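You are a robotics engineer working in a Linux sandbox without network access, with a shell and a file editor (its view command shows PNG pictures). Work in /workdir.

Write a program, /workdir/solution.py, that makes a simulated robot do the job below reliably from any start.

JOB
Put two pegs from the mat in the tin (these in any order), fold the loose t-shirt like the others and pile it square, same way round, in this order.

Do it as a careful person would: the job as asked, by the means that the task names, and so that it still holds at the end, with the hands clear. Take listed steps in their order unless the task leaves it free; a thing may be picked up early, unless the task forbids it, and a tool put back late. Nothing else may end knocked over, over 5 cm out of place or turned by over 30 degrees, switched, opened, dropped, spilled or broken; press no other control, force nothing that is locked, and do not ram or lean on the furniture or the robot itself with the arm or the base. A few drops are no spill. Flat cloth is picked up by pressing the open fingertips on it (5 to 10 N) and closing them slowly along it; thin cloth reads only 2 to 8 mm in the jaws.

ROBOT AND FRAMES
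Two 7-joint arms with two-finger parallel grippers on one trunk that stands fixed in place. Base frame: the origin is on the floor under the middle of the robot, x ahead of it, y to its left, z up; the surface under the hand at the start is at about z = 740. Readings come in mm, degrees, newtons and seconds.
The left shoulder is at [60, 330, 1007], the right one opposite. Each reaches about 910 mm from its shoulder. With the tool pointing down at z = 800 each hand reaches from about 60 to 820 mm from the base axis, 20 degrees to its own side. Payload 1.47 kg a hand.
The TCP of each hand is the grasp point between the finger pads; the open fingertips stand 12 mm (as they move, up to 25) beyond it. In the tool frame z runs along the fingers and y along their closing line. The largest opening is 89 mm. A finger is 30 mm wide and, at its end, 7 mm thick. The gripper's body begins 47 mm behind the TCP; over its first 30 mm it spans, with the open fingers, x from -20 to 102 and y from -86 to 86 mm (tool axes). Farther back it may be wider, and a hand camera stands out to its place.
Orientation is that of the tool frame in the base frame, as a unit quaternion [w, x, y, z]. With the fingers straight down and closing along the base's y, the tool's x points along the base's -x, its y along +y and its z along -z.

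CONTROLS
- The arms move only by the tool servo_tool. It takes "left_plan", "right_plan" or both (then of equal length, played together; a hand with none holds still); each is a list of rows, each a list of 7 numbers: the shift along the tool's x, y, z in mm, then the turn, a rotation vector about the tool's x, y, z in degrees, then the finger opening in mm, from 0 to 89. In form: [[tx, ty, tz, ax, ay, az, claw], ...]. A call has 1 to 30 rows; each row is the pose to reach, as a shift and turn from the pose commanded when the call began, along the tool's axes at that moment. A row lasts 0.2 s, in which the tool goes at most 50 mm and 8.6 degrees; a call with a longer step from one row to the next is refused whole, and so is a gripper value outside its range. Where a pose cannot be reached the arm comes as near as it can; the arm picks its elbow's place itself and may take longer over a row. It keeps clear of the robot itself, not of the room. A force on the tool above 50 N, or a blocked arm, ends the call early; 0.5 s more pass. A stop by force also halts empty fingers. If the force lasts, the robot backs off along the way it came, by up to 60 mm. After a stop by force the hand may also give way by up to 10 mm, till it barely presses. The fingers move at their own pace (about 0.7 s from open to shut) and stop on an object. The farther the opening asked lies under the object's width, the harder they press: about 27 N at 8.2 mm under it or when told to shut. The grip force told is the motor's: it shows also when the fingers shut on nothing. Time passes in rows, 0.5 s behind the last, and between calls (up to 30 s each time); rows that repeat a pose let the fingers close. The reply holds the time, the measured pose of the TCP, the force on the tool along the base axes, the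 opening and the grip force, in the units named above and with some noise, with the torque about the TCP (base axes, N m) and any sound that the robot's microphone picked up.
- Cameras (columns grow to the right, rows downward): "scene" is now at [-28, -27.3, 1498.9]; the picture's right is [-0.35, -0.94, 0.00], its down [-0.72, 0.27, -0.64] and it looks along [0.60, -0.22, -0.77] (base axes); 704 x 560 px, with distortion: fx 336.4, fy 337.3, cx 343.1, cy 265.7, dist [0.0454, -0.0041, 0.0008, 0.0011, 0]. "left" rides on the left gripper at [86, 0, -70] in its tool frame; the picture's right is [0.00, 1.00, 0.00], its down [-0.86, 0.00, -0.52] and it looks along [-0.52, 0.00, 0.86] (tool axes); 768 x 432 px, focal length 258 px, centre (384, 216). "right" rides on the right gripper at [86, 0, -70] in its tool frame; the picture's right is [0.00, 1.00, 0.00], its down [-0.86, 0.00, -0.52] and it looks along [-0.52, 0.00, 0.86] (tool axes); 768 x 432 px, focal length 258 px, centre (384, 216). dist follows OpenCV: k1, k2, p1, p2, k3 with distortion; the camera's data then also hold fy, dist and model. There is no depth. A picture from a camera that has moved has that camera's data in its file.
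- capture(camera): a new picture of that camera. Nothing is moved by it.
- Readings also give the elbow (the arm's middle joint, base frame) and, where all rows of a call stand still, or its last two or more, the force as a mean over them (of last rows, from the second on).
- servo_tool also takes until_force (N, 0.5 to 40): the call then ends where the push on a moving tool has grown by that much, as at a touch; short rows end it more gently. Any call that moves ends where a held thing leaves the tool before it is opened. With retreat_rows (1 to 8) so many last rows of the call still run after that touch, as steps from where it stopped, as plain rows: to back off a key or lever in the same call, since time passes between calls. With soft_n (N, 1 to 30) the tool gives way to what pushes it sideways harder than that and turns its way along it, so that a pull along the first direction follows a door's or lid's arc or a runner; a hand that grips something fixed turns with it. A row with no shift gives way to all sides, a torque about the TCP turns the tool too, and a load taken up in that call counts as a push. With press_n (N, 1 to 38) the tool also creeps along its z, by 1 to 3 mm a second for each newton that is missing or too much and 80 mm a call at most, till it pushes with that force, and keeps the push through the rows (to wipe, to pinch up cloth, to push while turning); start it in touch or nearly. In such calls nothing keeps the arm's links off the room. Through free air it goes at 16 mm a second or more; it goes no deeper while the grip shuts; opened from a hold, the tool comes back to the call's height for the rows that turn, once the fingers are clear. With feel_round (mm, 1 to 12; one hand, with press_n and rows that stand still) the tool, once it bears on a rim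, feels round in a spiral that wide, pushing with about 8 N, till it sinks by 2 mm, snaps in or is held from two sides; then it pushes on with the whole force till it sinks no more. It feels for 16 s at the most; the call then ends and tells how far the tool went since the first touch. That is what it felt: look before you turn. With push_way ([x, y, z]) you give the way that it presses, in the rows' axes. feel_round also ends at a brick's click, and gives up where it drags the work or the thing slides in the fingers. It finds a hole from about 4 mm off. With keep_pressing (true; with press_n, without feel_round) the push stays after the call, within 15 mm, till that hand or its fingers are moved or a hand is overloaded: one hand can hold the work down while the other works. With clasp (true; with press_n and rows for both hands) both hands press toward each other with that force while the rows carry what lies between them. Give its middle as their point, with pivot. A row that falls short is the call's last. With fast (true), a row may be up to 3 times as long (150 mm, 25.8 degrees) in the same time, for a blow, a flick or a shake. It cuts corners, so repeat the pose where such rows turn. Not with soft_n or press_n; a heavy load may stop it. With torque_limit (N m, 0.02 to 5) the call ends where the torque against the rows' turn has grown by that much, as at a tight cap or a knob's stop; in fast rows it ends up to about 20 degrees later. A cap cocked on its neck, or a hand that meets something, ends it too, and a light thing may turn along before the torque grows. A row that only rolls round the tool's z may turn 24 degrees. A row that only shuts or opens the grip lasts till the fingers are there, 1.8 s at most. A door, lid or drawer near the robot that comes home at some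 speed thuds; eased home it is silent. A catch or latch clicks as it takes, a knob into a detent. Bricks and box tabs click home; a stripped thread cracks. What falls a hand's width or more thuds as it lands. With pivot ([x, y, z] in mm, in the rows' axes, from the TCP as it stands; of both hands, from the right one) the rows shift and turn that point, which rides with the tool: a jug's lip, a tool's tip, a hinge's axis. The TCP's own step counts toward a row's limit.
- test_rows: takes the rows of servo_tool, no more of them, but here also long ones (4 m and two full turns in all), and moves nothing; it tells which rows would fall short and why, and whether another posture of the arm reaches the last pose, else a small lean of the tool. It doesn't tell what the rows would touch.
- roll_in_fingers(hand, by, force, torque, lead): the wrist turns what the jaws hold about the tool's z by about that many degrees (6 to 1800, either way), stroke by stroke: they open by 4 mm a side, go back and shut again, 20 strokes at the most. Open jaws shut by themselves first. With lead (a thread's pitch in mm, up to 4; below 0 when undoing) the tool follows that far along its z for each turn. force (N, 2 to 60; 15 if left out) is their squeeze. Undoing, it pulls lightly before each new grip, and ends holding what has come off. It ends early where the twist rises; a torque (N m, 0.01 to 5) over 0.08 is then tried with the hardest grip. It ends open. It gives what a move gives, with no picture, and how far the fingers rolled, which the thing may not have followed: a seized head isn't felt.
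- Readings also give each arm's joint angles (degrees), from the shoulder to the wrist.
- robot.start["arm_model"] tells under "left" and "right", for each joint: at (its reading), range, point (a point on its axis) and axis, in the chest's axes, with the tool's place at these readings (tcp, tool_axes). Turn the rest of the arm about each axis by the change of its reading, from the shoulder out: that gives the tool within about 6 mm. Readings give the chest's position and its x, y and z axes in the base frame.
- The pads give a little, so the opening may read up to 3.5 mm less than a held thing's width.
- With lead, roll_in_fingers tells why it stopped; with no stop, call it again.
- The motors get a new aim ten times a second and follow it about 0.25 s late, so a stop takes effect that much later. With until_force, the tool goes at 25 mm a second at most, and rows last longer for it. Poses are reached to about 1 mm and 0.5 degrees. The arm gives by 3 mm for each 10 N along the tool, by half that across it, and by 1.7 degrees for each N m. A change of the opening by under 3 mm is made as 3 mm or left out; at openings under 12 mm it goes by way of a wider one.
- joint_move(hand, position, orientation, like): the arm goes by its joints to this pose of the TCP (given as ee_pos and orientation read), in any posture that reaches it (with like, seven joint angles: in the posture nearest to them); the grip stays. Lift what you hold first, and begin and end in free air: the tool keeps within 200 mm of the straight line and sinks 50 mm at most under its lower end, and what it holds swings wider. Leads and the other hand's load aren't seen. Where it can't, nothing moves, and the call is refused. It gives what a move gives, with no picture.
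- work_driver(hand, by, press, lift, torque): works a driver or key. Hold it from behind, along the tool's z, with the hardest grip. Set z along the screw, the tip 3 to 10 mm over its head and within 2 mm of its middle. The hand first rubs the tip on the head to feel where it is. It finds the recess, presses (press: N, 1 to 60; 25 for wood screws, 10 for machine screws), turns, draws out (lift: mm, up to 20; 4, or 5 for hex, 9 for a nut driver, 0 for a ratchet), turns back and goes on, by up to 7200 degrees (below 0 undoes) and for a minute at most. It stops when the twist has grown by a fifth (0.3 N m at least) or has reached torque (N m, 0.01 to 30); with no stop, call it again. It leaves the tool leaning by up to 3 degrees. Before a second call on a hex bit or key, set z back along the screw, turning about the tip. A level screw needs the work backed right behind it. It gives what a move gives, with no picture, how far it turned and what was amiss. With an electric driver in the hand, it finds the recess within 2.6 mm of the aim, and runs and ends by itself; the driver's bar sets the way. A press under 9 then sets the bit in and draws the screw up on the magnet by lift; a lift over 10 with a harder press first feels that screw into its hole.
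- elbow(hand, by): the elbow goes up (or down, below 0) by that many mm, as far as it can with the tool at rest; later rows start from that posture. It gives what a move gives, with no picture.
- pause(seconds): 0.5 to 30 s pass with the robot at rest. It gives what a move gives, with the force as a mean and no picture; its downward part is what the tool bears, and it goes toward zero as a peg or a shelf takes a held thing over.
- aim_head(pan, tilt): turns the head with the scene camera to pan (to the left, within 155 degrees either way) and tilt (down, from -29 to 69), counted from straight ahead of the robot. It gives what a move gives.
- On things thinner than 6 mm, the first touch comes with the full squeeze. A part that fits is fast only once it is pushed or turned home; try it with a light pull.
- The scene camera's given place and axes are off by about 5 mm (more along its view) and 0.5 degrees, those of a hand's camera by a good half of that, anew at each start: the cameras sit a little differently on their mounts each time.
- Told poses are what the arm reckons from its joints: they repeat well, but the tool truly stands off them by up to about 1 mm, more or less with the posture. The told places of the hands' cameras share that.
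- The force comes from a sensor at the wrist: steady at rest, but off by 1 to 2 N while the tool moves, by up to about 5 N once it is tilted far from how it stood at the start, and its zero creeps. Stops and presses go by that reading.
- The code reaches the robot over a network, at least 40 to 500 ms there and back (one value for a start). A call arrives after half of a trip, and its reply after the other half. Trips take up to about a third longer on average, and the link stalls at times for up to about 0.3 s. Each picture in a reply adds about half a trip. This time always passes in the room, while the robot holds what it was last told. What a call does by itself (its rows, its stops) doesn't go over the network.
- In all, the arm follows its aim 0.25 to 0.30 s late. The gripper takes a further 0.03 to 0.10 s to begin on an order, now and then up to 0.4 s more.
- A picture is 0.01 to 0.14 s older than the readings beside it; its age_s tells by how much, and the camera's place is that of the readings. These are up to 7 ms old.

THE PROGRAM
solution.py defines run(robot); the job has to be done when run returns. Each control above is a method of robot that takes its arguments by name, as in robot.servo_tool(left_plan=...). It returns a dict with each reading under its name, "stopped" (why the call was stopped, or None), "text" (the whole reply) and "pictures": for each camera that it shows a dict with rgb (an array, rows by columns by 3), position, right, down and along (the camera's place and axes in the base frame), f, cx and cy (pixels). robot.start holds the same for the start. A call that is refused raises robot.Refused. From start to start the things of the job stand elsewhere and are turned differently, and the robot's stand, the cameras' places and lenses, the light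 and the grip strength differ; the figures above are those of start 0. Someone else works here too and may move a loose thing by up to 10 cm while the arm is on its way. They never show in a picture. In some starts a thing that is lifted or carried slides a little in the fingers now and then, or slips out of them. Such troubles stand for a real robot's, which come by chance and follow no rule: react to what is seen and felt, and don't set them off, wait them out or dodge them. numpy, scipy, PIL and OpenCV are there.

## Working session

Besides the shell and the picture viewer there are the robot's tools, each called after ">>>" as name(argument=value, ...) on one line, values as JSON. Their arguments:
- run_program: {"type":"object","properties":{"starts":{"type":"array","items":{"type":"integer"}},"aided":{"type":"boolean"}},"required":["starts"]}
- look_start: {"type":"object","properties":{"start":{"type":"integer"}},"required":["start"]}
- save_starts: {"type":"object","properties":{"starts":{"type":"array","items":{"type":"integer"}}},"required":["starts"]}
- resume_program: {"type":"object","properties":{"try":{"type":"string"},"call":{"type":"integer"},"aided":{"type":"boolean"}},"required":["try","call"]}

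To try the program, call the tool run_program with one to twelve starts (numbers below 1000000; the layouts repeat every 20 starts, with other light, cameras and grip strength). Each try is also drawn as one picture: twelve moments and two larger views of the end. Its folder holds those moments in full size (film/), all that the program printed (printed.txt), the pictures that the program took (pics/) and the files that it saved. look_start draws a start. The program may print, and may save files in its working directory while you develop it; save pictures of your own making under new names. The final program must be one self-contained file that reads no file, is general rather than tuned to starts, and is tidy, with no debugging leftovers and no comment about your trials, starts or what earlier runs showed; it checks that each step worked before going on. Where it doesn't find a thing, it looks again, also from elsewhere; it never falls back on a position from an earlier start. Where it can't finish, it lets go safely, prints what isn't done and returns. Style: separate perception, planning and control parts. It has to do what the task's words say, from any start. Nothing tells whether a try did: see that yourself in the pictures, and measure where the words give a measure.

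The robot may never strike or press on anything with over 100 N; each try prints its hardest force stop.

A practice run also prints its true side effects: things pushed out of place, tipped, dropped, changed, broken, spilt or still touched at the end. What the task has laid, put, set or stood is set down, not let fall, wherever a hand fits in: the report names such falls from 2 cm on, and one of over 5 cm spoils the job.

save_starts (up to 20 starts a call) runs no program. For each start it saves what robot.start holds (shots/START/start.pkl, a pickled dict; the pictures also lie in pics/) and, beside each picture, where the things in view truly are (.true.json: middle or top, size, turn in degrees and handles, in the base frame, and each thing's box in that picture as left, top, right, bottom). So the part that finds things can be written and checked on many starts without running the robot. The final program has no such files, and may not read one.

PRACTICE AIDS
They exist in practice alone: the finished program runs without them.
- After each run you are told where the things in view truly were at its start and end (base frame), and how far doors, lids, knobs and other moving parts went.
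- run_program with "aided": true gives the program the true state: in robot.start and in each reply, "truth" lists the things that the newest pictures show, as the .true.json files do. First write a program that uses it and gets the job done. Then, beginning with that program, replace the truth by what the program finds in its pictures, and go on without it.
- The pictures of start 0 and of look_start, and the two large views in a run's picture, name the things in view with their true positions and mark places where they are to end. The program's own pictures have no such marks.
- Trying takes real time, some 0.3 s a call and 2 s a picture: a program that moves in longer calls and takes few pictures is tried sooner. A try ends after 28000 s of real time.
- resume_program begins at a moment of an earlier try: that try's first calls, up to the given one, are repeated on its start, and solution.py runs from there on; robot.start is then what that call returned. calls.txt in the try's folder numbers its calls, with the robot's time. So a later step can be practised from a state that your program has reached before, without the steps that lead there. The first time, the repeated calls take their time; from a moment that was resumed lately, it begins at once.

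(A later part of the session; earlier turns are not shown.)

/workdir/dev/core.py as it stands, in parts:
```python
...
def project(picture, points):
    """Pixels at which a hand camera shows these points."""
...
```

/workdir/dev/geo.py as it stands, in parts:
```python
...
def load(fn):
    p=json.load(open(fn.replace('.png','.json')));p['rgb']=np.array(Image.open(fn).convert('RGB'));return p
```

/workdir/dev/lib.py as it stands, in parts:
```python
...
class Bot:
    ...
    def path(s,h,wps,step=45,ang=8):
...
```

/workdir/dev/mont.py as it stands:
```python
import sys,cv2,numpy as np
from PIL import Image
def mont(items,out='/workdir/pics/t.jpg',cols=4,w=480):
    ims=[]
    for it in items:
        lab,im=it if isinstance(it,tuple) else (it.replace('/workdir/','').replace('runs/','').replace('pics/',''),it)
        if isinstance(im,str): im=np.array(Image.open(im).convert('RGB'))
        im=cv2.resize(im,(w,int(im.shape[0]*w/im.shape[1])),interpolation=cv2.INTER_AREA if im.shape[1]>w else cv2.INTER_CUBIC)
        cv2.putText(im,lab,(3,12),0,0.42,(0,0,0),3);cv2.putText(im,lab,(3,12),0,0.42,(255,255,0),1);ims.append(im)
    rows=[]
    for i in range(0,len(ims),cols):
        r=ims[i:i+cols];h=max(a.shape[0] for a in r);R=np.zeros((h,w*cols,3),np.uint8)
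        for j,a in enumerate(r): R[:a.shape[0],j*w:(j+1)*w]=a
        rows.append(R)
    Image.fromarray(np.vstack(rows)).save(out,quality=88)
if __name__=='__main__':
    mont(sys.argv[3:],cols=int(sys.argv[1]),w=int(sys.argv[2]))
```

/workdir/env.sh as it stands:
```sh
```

```bash
cd /workdir; sed -n 300,520p parts/5_*.py
```

```text
        arms.move({hand: dict(tips=arms.fingertips(hand) + (-50, 0, 110)) for hand in HANDS},
                  to(400, 1150), to(300, 1235), to(235, 1235), {"rows": 2})
        arms.move(to(235, 1090), to(300, 1030, 2), to(far - 150, 850, 9), to(far, TABLE_Z + 28, 7))
        arms.let_go(HANDS)

    def withdraw(self, hand):
        """Opens a hand and takes it out of the way."""
        arms, goal = self.arms, PARKED if hand == "left" else from_above((500, -620), 460)
        with contextlib.suppress(Mishap):
            arms.move({hand: dict(claw=40)}, {hand: arms.shifted(hand, (0, 0, max(900 - arms.position(hand)[2], 0)))})
        try:
            arms.move({hand: goal}, fast=True)
        except Mishap:
            with contextlib.suppress(arms.robot.Refused):
                arms.swing_to(hand, goal["tcp"], goal["yaw"], goal["lean"])

    def put_cloth_down(self):
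        """Lays whatever cloth is still held up on the table, with the held end showing, and withdraws the hands."""
        arms = self.arms
        lifted = [hand for hand in HANDS if arms.holds(hand)
                  and (arms.fingertips(hand)[2] > TABLE_Z + 120 or arms.fingertips(hand)[0] < TABLE_NEAR + 20)]
        keeper = lifted[-1] if lifted else None
        for hand in HANDS:
            if hand != keeper:
                self.withdraw(hand)
        if keeper:
            line = min(free_up_to(self.tin) - 150, -320.0)
            with contextlib.suppress(Mishap):
                arms.move({keeper: dict(tips=at(arms.fingertips(keeper), max(arms.fingertips(keeper)[2], 1000)))},
                          {keeper: dict(tips=np.array([560, line, 1230]))})
                arms.move({keeper: dict(tips=np.array([590, line, 1000]))}, {keeper: dict(tips=np.array([380, line, TABLE_Z + 40]))})
            self.withdraw(keeper)

    # ---- folding

    def fold_over(self, grip, crease):
        """Pinches an edge and lays it over on the other side of the crease."""
        arms = self.arms
        self.pinch({"right": grip})
        start = arms.fingertips("right")[:2]
        outward = -crease.u * np.sign(crease.u @ grip.inward)
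        reach = max((start - crease.origin) @ outward, 8.0)

        def over(share, z, lean):
            return {"right": dict(tips=at(start - 2 * reach * share * outward, TABLE_Z + z), wish=lean * outward), "rows": 2}

        arms.move(over(0.17, 10 + 0.35 * reach, 0), over(0.5, 12 + 0.55 * reach, 10),
                  over(0.85, 18 + 0.3 * reach, 25), over(1.0, 20, 35))
        arms.let_go(["right"], 22)

    def fold_sides(self, frame, mask):
        """Turns in the hem's corners, the sleeves, then whatever still stands out; returns the strip's frame and outline."""
        for side in (1, -1):
            self.fold_over(hem_corner_grip(mask, frame, side, self.obstacles()), side_crease(frame, side))
            _, mask = self.look_at_shirt(TABLE_Z + 6)
            self.fold_over(side_fold(mask, frame, side, (30, 170), self.obstacles())[1], side_crease(frame, side))
            _, mask = self.look_at_shirt(TABLE_Z + 6)
        for repairs in range(5):
            frame = fit_pattern(mask, STRIP, [frame]).frame
            folds = {side: side_fold(mask, frame, side, (0, 600), self.obstacles()) for side in (1, -1)}
            side = max(folds, key=lambda side: folds[side][0])
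            if folds[side][0] < FOLD_HALF + 19 + repairs:
                return frame, mask
            self.fold_over(folds[side][1], side_crease(frame, side))
            _, mask = self.look_at_shirt(TABLE_Z + 8)
        raise Mishap("the sides do not stay folded")

    def slide_cloth(self, spot, shift):
        """Presses the open fingertips on the folded cloth and slides it over the table."""
        arms = self.arms
        low = TABLE_Z + 22
        lean = reach_lean("right", at(spot + shift, low))
        yaw = heading(lean) if length(lean) else 0.0
        arms.move({"right": dict(tips=at(spot, low + 70), yaw=yaw, lean=lean, claw=89)}, {"rows": 1}, fast=True)
        arms.move({"right": dict(tips=at(spot, low), lean=lean)})
        arms.press("right", 5, {"rows": 5}, {"right": dict(tips=at(spot + shift, low), lean=lean), "rows": 3 + int(length(shift) / 20)},
                   {"rows": 1})
        arms.move({"right": dict(tips=at(spot + shift, low + 70))})

    def take_shoulders(self, frame, mask):
        """Pinches both shoulders, once they lie far enough on the table; returns the strip's frame and outline."""
        inset = 5.0
        for _ in range(5):
            short = TABLE_NEAR - 4 - frame.world(both_halves([NECK]))[:, 0].min()
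            if short > 0:
                self.slide_cloth(frame.world((0, HEM_END[1] - 50)), (short + 20) * frame.v)
                frame = Frame(frame.world((0, short + 15)), frame.angle)
            else:
                try:
                    self.pinch(shoulder_grips(mask, frame, inset), prefer={hand: SIDE[hand] * 65 for hand in HANDS})
                    return frame, mask
                except Mishap as mishap:
                    print("Taking the shoulders again:", mishap)
                    self.arms.let_go(HANDS)
                    inset += 5
            _, mask = self.look_at_shirt(TABLE_Z + 6)
            frame = fit_pattern(mask, STRIP, [frame]).frame
        raise Mishap("the shoulders cannot be taken")

    def fold_in_half(self, frame, mask):
        """Takes both shoulders, tows the hem into the left hand's reach and lays the collar over onto it."""
        arms = self.arms
        frame, mask = self.take_shoulders(frame, mask)
        held = {hand: frame.local(arms.fingertips(hand)[:2]) for hand in HANDS}
        travel = max(hem_length(mask, frame), FOLDED_LENGTH) + 6 - 2 * np.mean([place[1] for place in held.values()])
        end = frame.world(held["left"] + (0, travel))
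        tow = max(end[0] - left_reach(end[1], TABLE_Z + 30, 45), 0.0)

        def to(shift, z, rows=1):
            return {**{hand: dict(tips=at(frame.world(held[hand] + (0, shift - tow)), TABLE_Z + z), wish=(0, -20 * SIDE[hand]))
                       for hand in HANDS}, "rows": rows}

        arms.move(to(tow * 0.8, 20), to(0, 22, 3))
        arms.move(*(to(travel * (1 - math.cos(turn)) / 2, 27 + 90 * math.sin(turn)) for turn in np.linspace(0, math.pi, 16)[1:]))
        arms.let_go(HANDS, 22)

    # ---- piling

    def look_at_pack(self, near):
        """The folded shirt's box and outline, if it is neat."""
        view, mask = self.look_at_shirt(TABLE_Z + 12, from_above(near, 440))
        pack = bulk_box(GRID[mask], 0.0)
        fault = pack_fault(view, mask, pack, self.pile)
        if fault:
            raise Mishap("the shirt is badly folded: " + fault)
        return pack, mask

    def slide_pack(self, goal, near):
        """Slides the folded shirt till the middle of its fold is at the goal and both hands get at the fold's ends."""
        for attempt in range(4):
            pack, mask = self.look_at_pack(near)
            shift = goal - pack.frame.world((0, -pack.depth / 2))
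            in_reach = all(can_pinch(hand, grip, self.obstacles()) for hand, grip in pack_grips(pack, mask).items())
            if length(shift) < 16 + 6 * attempt and in_reach:
                return pack, mask
            self.slide_cloth(pack.frame.world((0, np.sign(shift[0]) * (pack.depth / 2 - 60))), shift)
            near = goal + (90, 0)
        raise Mishap("the folded shirt does not slide to its place")

    def pile_up(self):
        """Brings the pile within reach of both hands, lays the folded shirt on it and puts the pile back."""
        line = min(free_up_to(self.tin) - 175, -325.0)
        self.slide_pack(np.array([PACK_X, line]), (560, line))
        self.look_at_board(self.board.frame)
        self.home = self.board.frame
        try:
            self.slide_board(Frame((BOARD_X, line), 0), 0)
            self.lay_on_pile(self.take_pack())
        except Mishap as mishap:
            print("The shirt did not get onto the pile:", mishap)
            self.lower_hands()
        self.look_at_board(self.board.frame)
        self.slide_board(self.home, 180)

    def take_pack(self):
        """Pinches both ends of the folded shirt's fold; returns the shirt's frame."""
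        goal = np.array([PACK_X, self.pile.frame.origin[1]])
        for _ in range(3):
            pack, mask = self.slide_pack(goal, goal + (60, 0))
            try:
                self.pinch(pack_grips(pack, mask), surface=TABLE_Z + 8, anchored=False)
                return pack.frame
            except Mishap as mishap:
                print("Taking the folded shirt again:", mishap)
                self.arms.let_go(HANDS, 44)
        raise Mishap("the folded shirt cannot be taken")

    def lay_on_pile(self, frame):
        """Lifts the folded shirt till it hangs, so that it does not drag the pile, and lays it down toward the robot."""
        arms = self.arms
        inward = {hand: unit(frame.v - SIDE[hand] * frame.u) for hand in HANDS}
        held = {hand: frame.local(arms.fingertips(hand)[:2]) for hand in HANDS}
        turn = wrap(self.board.frame.angle - frame.angle)
        yaws = {hand: arms.yaw(hand) + turn for hand in HANDS}
        pile, top = Frame(self.pile.frame.origin, self.board.frame.angle), self.pile.top

        def to(place, ahead, z, rows, lean):
            return {**{hand: dict(tips=at(place.world(held[hand] + (SIDE[hand], ahead)), z), wish=lean * inward[hand], yaw=yaws[hand])
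                       for hand in HANDS}, "rows": rows}

        arms.move(to(frame, 0, TABLE_Z + 50, 2, 10), to(frame, -40, top + LIFT, 7, 20), to(pile, LIFT - 10, top + LIFT, 5, 20))
        arms.move(to(pile, 62, top + 85, 6, 25), to(pile, 22, top + 45, 3, 30), to(pile, 0, top + 16, 3, 30), {"rows": 1})
        arms.let_go(HANDS, 40)

    def lower_hands(self):
        """Lets go of the cloth just above the pile."""
        arms = self.arms
        for hand in HANDS:
            if arms.holds(hand):
                with contextlib.suppress(Mishap):
                    arms.move({hand: dict(tips=at(arms.fingertips(hand), min(arms.fingertips(hand)[2], self.pile.top + 35)))})
        for hand in HANDS:
            self.withdraw(hand)

    def check_pile(self):
        """Makes sure that the shirt lies on the pile, neat and square."""
        view = View(self.look_at_board(self.board.frame), self.pile.top + 6)
        pile = self.pile._replace(frame=Frame(self.pile.frame.origin, self.board.frame.angle))
        fault = pile_fault(view, min(cloth_blobs(view), key=lambda mask: length(GRID[mask].mean(0) - pile.frame.origin)), pile)
        if fault:
            raise Mishap("the shirt lies badly on the pile: " + fault)

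    def has_time(self):
        return self.arms.reply["time"] < PATIENCE

    def run(self):
        self.get_ready()
        if not self.put_pegs():
            print("Not done: the pegs are not both in the tin.")
        if not self.find_pile():
            return
        self.fold_in_half(*self.fold_sides(*self.spread()))
        self.pile_up()
        self.check_pile()


def run(robot):
    Job(robot).run()
```

```bash
cd /workdir; . ./env.sh; ls runs/018_start64 | head -100; grep -n "pic r" runs/018_start64/log.txt | cut -c1-260; cat dev/strip.py
```

```text
calls.txt
film
film.png
l001_put_pegs.json
l001_put_pegs.png
l002_take_peg.json
l002_take_peg.png
l003_lay_peg.json
l003_lay_peg.png
l004_put_pegs.json
l004_put_pegs.png
l005_take_peg.json
l005_take_peg.png
l006_lay_peg.json
l006_lay_peg.png
l007_put_pegs.json
l007_put_pegs.png
l013_take_lowest_corner.json
l013_take_lowest_corner.png
log.txt
pics
printed.txt
r008_find_pile.json
r008_find_pile.png
r009_find_pile.json
r009_find_pile.png
r010_spread.json
r010_spread.png
r017_spread.json
r017_spread.png
r020_spread.json
r020_spread.png
r022_fold_sides.json
r022_fold_sides.png
r024_fold_sides.json
r024_fold_sides.png
r026_fold_sides.json
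r026_fold_sides.png
r028_fold_sides.json
r028_fold_sides.png
r031_look_at_pack.json
r031_look_at_pack.png
r032_look_at_pack.json
r032_look_at_pack.png
r033_look_at_board.json
r033_look_at_board.png
r034_look_at_board.json
r034_look_at_board.png
r035_look_at_pack.json
r035_look_at_pack.png
r038_look_at_board.json
r038_look_at_board.png
r039_look_at_board.json
r039_look_at_board.png
r040_look_at_board.json
r040_look_at_board.png
r041_look_at_board.json
r041_look_at_board.png
s011_take_lowest_corner.json
s011_take_lowest_corner.png
s012_take_lowest_corner.json
s012_take_lowest_corner.png
s014_lay_stretched.json
s014_lay_stretched.png
s015_lay_stretched.json
s015_lay_stretched.png
s016_lay_stretched.json
s016_lay_stretched.png
s018_lay_by_hem.json
s018_lay_by_hem.png
s019_lay_by_hem.json
s019_lay_by_hem.png
s021_fold_over.json
s021_fold_over.png
s023_fold_over.json
s023_fold_over.png
s025_fold_over.json
s025_fold_over.png
s027_fold_over.json
s027_fold_over.png
s029_fold_in_half.json
s029_fold_in_half.png
s030_fold_in_half.json
s030_fold_in_half.png
s036_lay_on_pile.json
s036_lay_on_pile.png
s037_lay_on_pile.json
s037_lay_on_pile.png
solution.py
40:[105|54.6|c30]   pic r008_find_pile [[587, -390, 742], [511, -408, 741], [489, -287, 741], [567, -458, 743], [415, -332, 741]] 0.17 867.0
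44:[113|58.7|c33]   pic r009_find_pile [[587, -390, 742], [511, -408, 741], [489, -287, 741], [567, -458, 743], [415, -332, 741]] 0.17 867.0
49:[118|61.3|c35]   pic r010_spread [[587, -390, 742], [511, -408, 741], [489, -287, 741], [567, -458, 743], [415, -332, 741]] 0.17 867.0
69:[639|106.5|c55]   pic r017_spread [[606, -180, 742], [609, -514, 747], [354, -588, 749], [330, -106, 751], [457, -340, 746]] 0.66 769.0
83:[851|132.4|c66]   pic r020_spread [[755, -176, 742], [749, -505, 744], [357, -536, 746], [368, -164, 751], [300, -321, 742]] 0.91 765.0
93:[934|146.9|c74]   pic r022_fold_sides [[751, -264, 755], [749, -505, 745], [357, -535, 746], [383, -163, 753], [303, -317, 742]] 0.83 773.0
101:[1053|160.2|c82]   pic r024_fold_sides [[739, -301, 763], [749, -505, 745], [357, -535, 746], [382, -270, 756], [303, -318, 742]] 0.74 775.0
108:[1215|173.9|c90]   pic r026_fold_sides [[742, -301, 763], [755, -432, 759], [378, -532, 745], [382, -270, 756], [304, -320, 742]] 0.65 775.0
116:[1353|188.0|c98]   pic r028_fold_sides [[742, -301, 763], [758, -419, 761], [383, -351, 758], [382, -266, 756], [304, -322, 742]] 0.55 775.0
131:[1599|217.2|c111]   pic r031_look_at_pack [[670, -292, 755], [676, -422, 761], [522, -361, 745], [517, -275, 753], [680, -330, 746]] 0.3 781.0
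139:[1713|228.7|c117]   pic r032_look_at_pack [[856, -294, 755], [855, -423, 761], [702, -355, 745], [700, -271, 753], [863, -331, 748]] 0.3 780.0
143:[1719|231.5|c119]   pic r033_look_at_board [[856, -294, 755], [855, -423, 761], [702, -355, 745], [700, -271, 753], [863, -331, 748]] 0.3 780.0
151:[1758|246.8|c126]   pic r034_look_at_board [[856, -294, 755], [855, -423, 761], [702, -355, 745], [700, -271, 753], [863, -331, 748]] 0.3 780.0
154:[1762|249.2|c128]   pic r035_look_at_pack [[856, -294, 755], [855, -423, 761], [702, -355, 745], [700, -271, 753], [863, -331, 748]] 0.3 780.0
166:[2142|277.6|c139]   pic r038_look_at_board [[572, -274, 803], [523, -464, 745], [457, -356, 794], [428, -265, 794], [546, -352, 795]] 0.33 839.0
176:[2229|300.4|c148]   pic r039_look_at_board [[602, -633, 803], [605, -826, 745], [512, -743, 794], [460, -663, 794], [598, -715, 795]] 0.33 837.0
185:[2282|318.4|c156]   pic r040_look_at_board [[615, -668, 803], [597, -859, 745], [514, -767, 794], [471, -681, 794], [602, -750, 795]] 0.32 837.0
188:[2286|320.6|c158]   pic r041_look_at_board [[615, -668, 803], [597, -859, 745], [514, -767, 794], [471, -681, 794], [602, -750, 795]] 0.32 837.0
"""python3 dev/strip.py run starts(comma) pattern cols w : top views of right-hand pictures"""
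import sys,glob,re
from core import *
from geo import load
from mont import mont
def crop(p,z=744,box=None):
    if box is None:
        box=(80,390,170,490)
        if p['position'][1]<-600: c=to_cells(p['position'][:2]).astype(int);box=(max(c[1]-150,0),c[1]+110,c[0]-130,c[0]+130);z=800
    t=View(p,z).rgb
    if p.get('truth'):
        for c,l in zip(p['truth']['own_corners']+[p['truth']['neck']],['h','H','s','S','N']):
            u,v=to_cells(c[:2]).astype(int);cv2.circle(t,(int(u),int(v)),2,(255,0,255),-1);cv2.putText(t,l,(int(u)+3,int(v)-3),0,0.45,(255,255,255),1)
    return t[box[0]:box[1],box[2]:box[3]]
if __name__=='__main__':
    run,starts,pat,cols,w=sys.argv[1:6];cols=int(cols);it=[];pad=len(sys.argv)>6
    for s in starts.split(','):
        fs=sorted((f for f in glob.glob(f'/workdir/runs/{run}_start{s}/[lrs][0-9]*.png') if re.search(pat,f.split('/')[-1])),key=lambda f:f.split('/')[-1][1:])
        row=[]
        for f in fs[:cols] if pad else fs:
            p=load(f);row.append((s+' '+f.split('/')[-1][:-4],crop(p) if 'dist' not in p else p['rgb'][40:385,130:620]))
        if pad: row+=[('',np.zeros((10,390,3),np.uint8))]*(cols-len(row))
        it+=row
    mont(it,cols=cols,w=int(w))
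```

```bash
cd /workdir; . ./env.sh; python3 dev/strip.py 018 64,67,72 '^r.*(spread|fold_sides)' 6 300 30; ls sim; ls dev tmp
```

```text
cloth.py
e1.py
e2.py
e3.py
e4.py
e5.py
e6.py
e7.py
lib.py
pack_a130.npy
pack_a170.npy
pack_a45_120_0.npy
pack_a45_120_120.npy
pack_a45_120_60.npy
pack_a45_170_0.npy
pack_a45_60_0.npy
pack_a50.npy
pack_a70_120_0.npy
pack_a70_120_90.npy
pack_a90.npy
pack_b130.npy
pack_b170.npy
pack_b45_120_0.npy
pack_b45_120_120.npy
pack_b45_120_60.npy
pack_b45_170_0.npy
pack_b45_60_0.npy
pack_b50.npy
pack_b70_120_0.npy
pack_b70_120_90.npy
pack_b90.npy
pack_c130.npy
pack_c170.npy
pack_c45_120_0.npy
pack_c45_120_120.npy
pack_c45_120_60.npy
pack_c45_170_0.npy
pack_c45_60_0.npy
pack_c50.npy
pack_c70_120_0.npy
pack_c70_120_90.npy
pack_c90.npy
strip_30000_hs.npy
strip_30000_ms.npy
strip_30000_ns.npy
strip_5000_hs.npy
strip_5000_ms.npy
strip_5000_ns.npy
strip_a.npy
strip_b.npy
strip_c.npy
dev:
__pycache__
base.py
build.sh
core.py
dry.py
ed.py
ex.py
fake.py
geo.py
lib.py
mont.py
spy.py
strip.py
tops.py

tmp:
c1.py
c2.py
c3.py
c4.py
c5.py
c6.py
c7.py
c8.py
c9.py
chk.py
col.py
d1.py
d2.py
d3.py
e.py
e1.py
e2.py
h1.py
heap.py
hem.py
lay.py
lay2.py
len.py
parts_007
parts_v3
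parts_v5
parts_v6
start1
t1.py
t2.py
v1.py
z.py
```

View /workdir/pics/t.jpg

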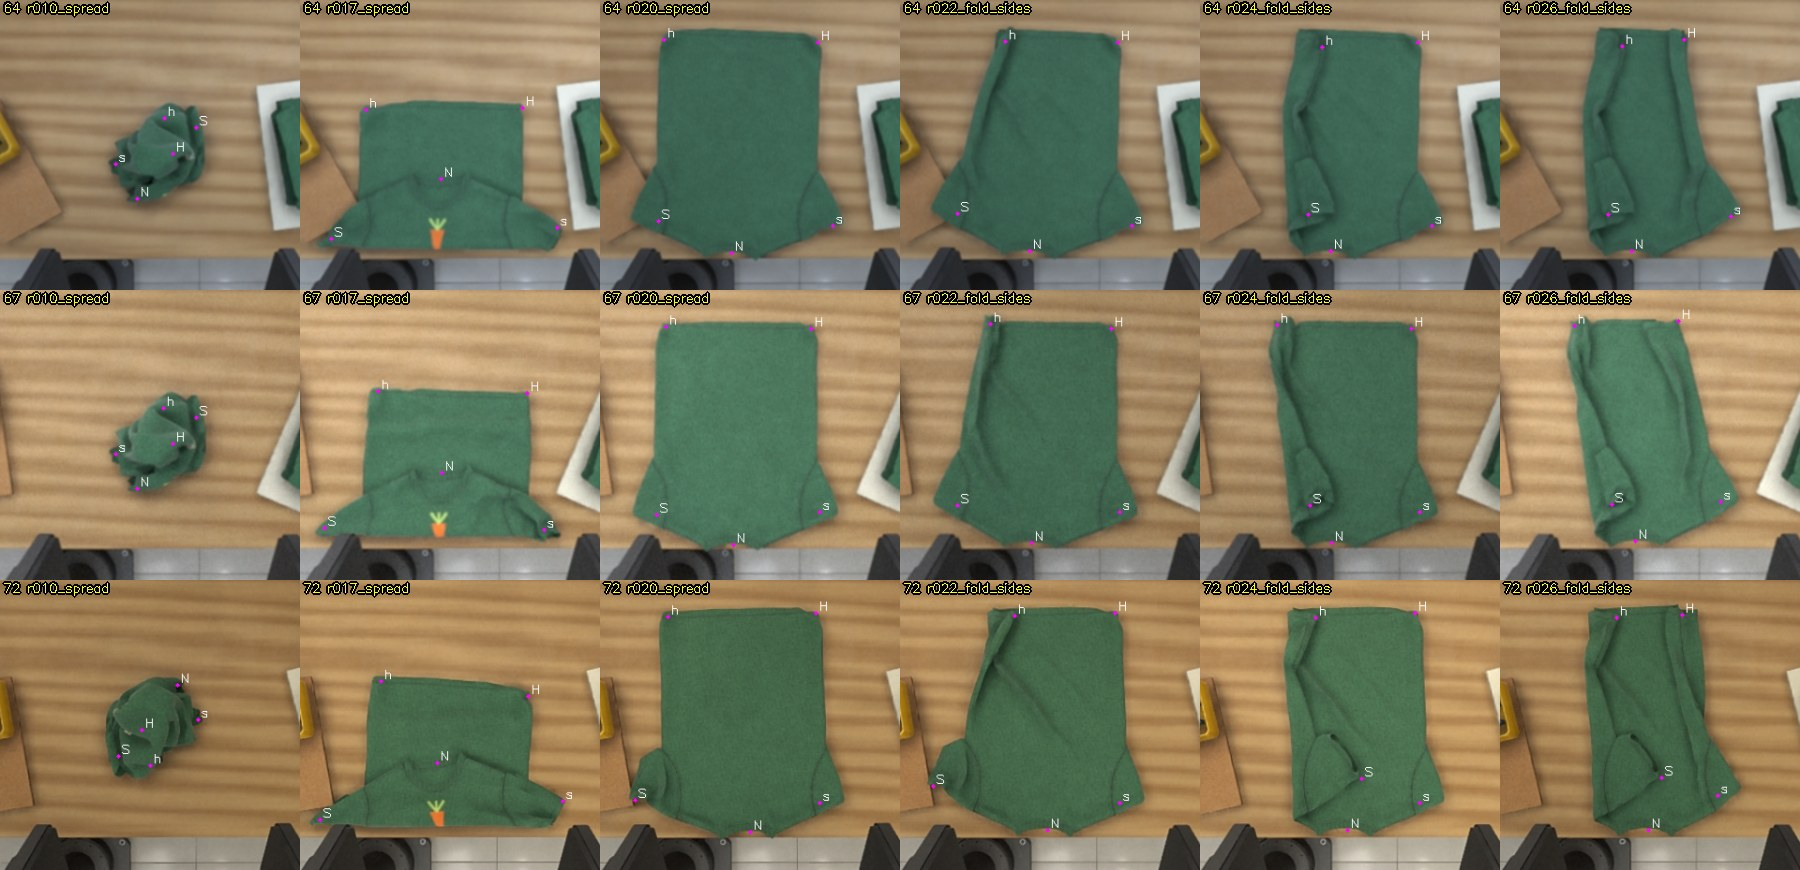

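```bash
cd /workdir; . ./env.sh; ls runs | tr '\n' ' '; python3 dev/strip.py 017 $(ls runs | grep ^017 | sed 's/.*start//' | tr '\n' ',' | sed 's/,$//') '^r.*(fold_sides|look_at_pack)' 6 300 30
```

```text
002_start1 003_start0 004_start0 004_start1 004_start10 004_start11 004_start12 004_start16 004_start17 004_start19 004_start2 004_start3 004_start4 004_start5 005_start0 005_start1 005_start10 005_start11 005_start2 005_start3 005_start4 005_start5 005_start6 005_start7 005_start8 005_start9 006_start1 006_start2 006_start4 006_start9 007_start0 007_start1 007_start10 007_start11 007_start2 007_start3 007_start4 007_start5 007_start6 007_start7 007_start8 007_start9 008_start10 008_start11 008_start12 008_start13 008_start14 008_start15 008_start16 008_start17 008_start18 008_start19 008_start8 008_start9 009_start8 010_start11 011_start12 011_start13 011_start16 012_start0 012_start12 012_start13 012_start14 012_start6 012_start7 013_start13 013_start14 013_start27 013_start33 013_start6 013_start7 014_start14 014_start27 014_start34 014_start7 015_start6 016_start20 016_start21 016_start22 016_start23 016_start24 016_start25 016_start26 016_start27 016_start28 016_start29 016_start30 016_start31 017_start42 017_start46 017_start48 017_start49 017_start50 017_start53 017_start56 017_start59 018_start61 018_start64 018_start67 018_start72 
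```

View /workdir/pics/t.jpg

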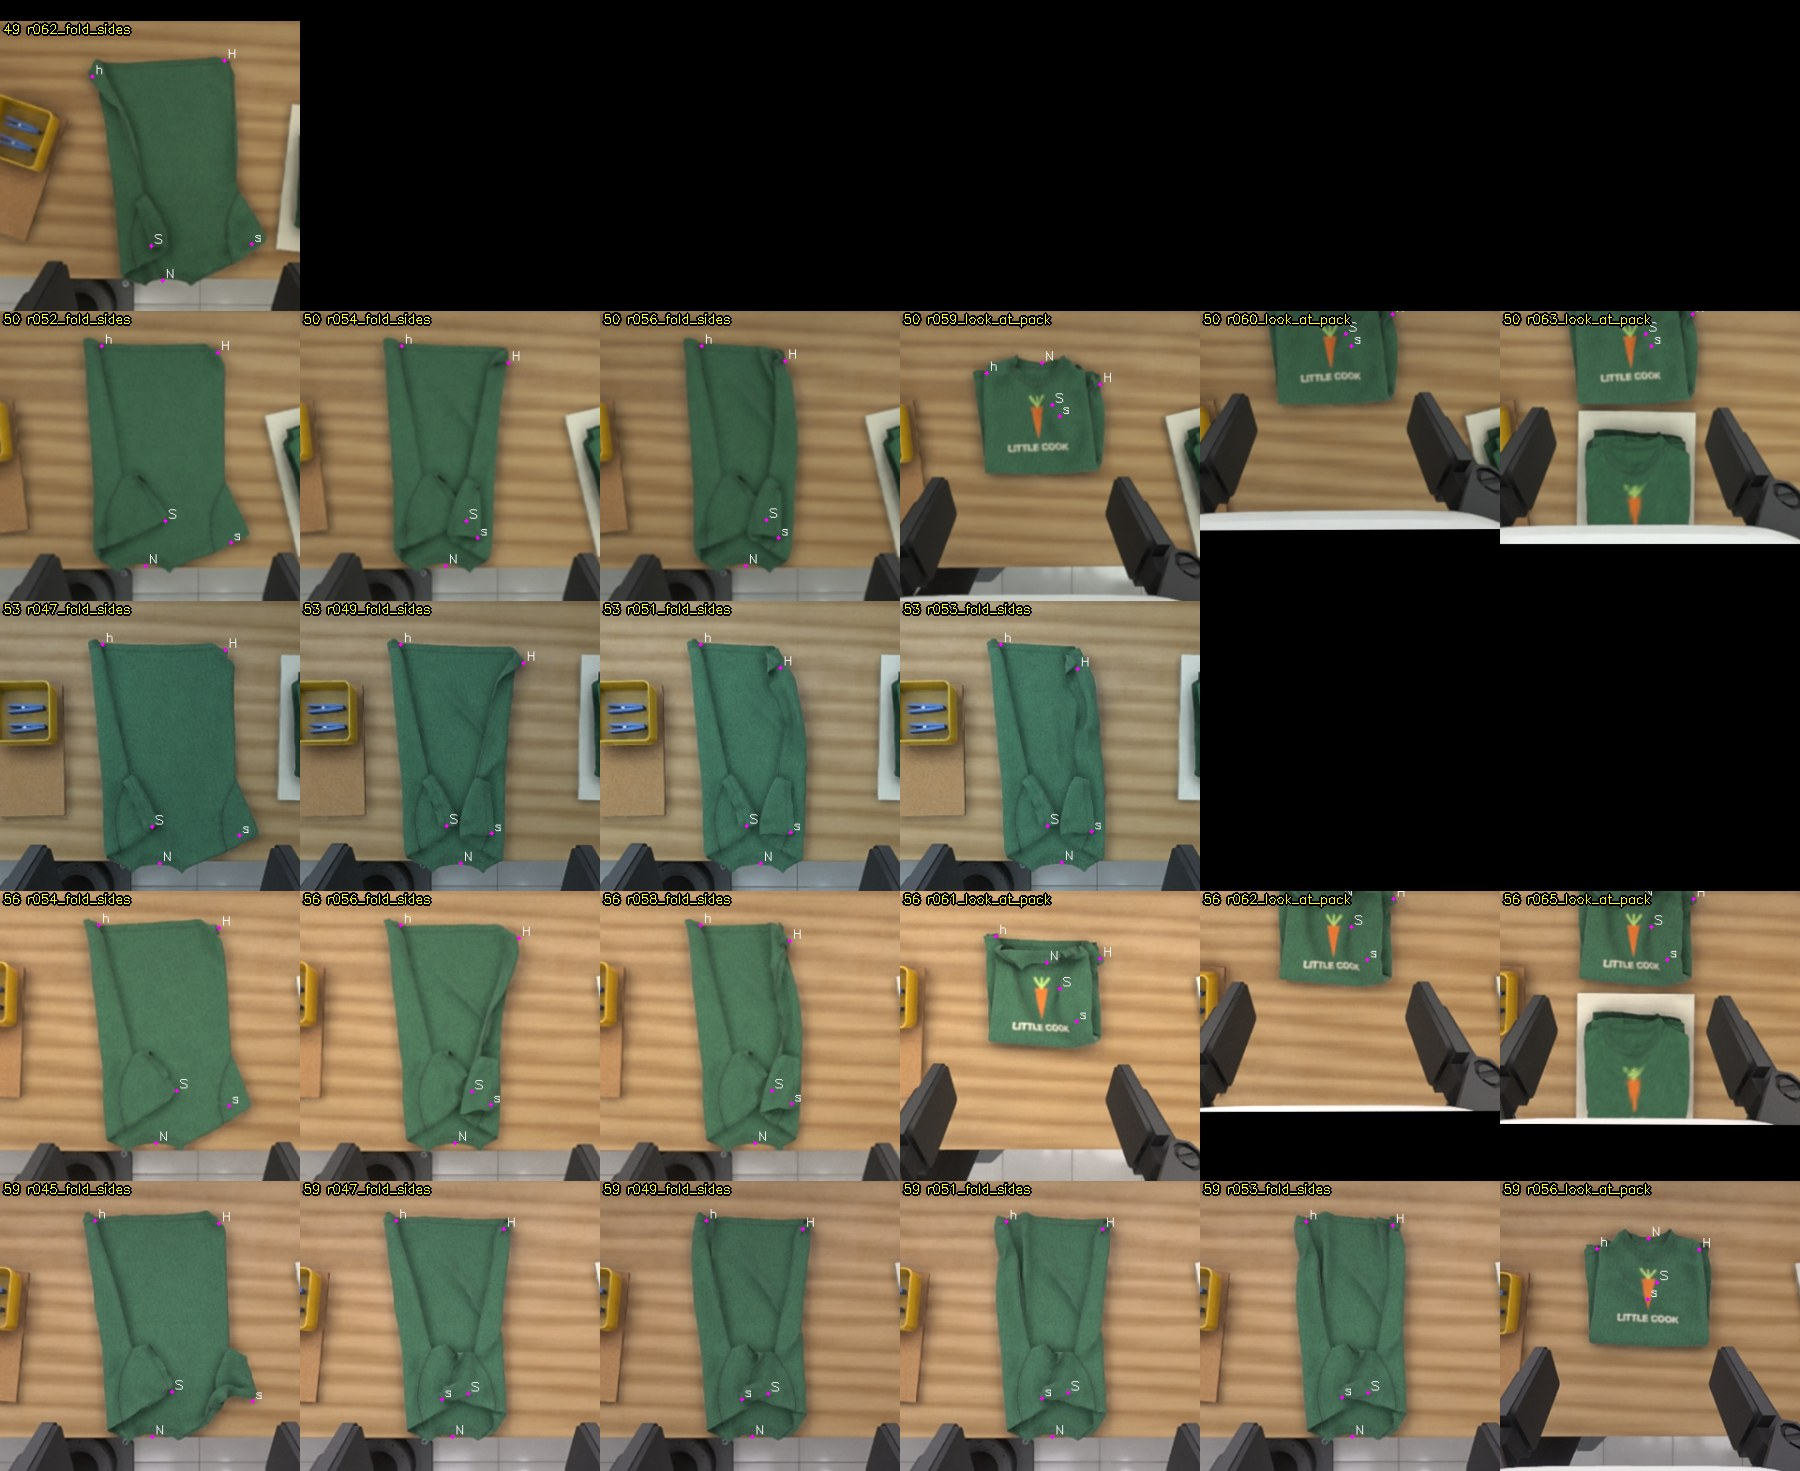

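```bash
cd /workdir; . ./env.sh; cat tmp/z.py; cat dev/mont.py; python3 - <<'E'
import json
t=json.load(open('/workdir/runs/018_start72/'+[f for f in __import__('os').listdir('/workdir/runs/018_start72') if f.startswith('r0') and 'look_at_board.json' in f][-1]))
for a in t['all']:
    if 'shirt' in a['name']: print(a)
E
python3 - <<'E'
import sys;sys.path.insert(0,'/workdir/dev')
from core import *
from geo import load
from mont import mont
import glob
it=[]
for s,n in [(64,22),(67,22),(72,22),(64,26),(67,26),(72,26)]:
    f=glob.glob(f'/workdir/runs/018_start{s}/r0{n}*.png')[0];p=load(f)
    xs=np.arange(800,480,-0.6);ys=np.arange(-130,-560,-0.6)
    P=np.stack(np.meshgrid(xs,ys,indexing='ij'),-1);P=np.dstack([P,np.full(P.shape[:2],750.)])
    px=project(p,P).astype(np.float32)
    im=cv2.remap(np.ascontiguousarray(p['rgb']),px,None,cv2.INTER_CUBIC)
    g=im[...,1].astype(float);m=np.median(g[200:400,300:450]);im=np.clip((im.astype(float)-m*0.45)*2.4,0,255).astype(np.uint8)
    it.append((f'{s} {n}',im))
mont(it,cols=3,w=600)
E
```

```text
import sys,glob
from core import *
from geo import load
from mont import mont
from strip import crop
it=[]
for a in sys.argv[3:]:
    run,s,n=a.split(':')
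    f=glob.glob(f'/workdir/runs/{run}_start{s}/[lrs]{int(n):03d}_*.png')[0];p=load(f)
    it.append((a,crop(p) if 'dist' not in p else p['rgb'][20:420,130:620]))
mont(it,cols=int(sys.argv[1]),w=int(sys.argv[2]))
import sys,cv2,numpy as np
from PIL import Image
def mont(items,out='/workdir/pics/t.jpg',cols=4,w=480):
    ims=[]
    for it in items:
        lab,im=it if isinstance(it,tuple) else (it.replace('/workdir/','').replace('runs/','').replace('pics/',''),it)
        if isinstance(im,str): im=np.array(Image.open(im).convert('RGB'))
        im=cv2.resize(im,(w,int(im.shape[0]*w/im.shape[1])),interpolation=cv2.INTER_AREA if im.shape[1]>w else cv2.INTER_CUBIC)
        cv2.putText(im,lab,(3,12),0,0.42,(0,0,0),3);cv2.putText(im,lab,(3,12),0,0.42,(255,255,0),1);ims.append(im)
    rows=[]
    for i in range(0,len(ims),cols):
        r=ims[i:i+cols];h=max(a.shape[0] for a in r);R=np.zeros((h,w*cols,3),np.uint8)
        for j,a in enumerate(r): R[:a.shape[0],j*w:(j+1)*w]=a
        rows.append(R)
    Image.fromarray(np.vstack(rows)).save(out,quality=88)
if __name__=='__main__':
    mont(sys.argv[3:],cols=int(sys.argv[1]),w=int(sys.argv[2]))
{'name': 'green t-shirt', 'centre': [509.0, -823.0, 798.0], 'corners': [[382.0, -740.0, 789.0], [442.0, -962.0, 799.0], [658.0, -902.0, 776.0], [570.0, -636.0, 742.0]], 'top_z': 840.0, 'own_corners': [[570.0, -636.0, 742.0], [648.0, -872.0, 801.0], [490.0, -897.0, 794.0], [554.0, -776.0, 795.0]], 'lies_open': 0.35, 'neck': [617.0, -821.0, 800.0]}
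{'name': 'folded green t-shirt', 'centre': [520.0, -826.0, 779.0], 'size': [215.0, 244.0, 21.0], 'yaw': -73.0, 'tilt': 0, 'foot_top_z': [769.0, 789.0]}
{'name': 'folded green t-shirt', 'centre': [529.0, -812.0, 758.0], 'size': [215.0, 244.0, 21.0], 'yaw': -75.0, 'tilt': 0, 'foot_top_z': [746.0, 770.0]}
```

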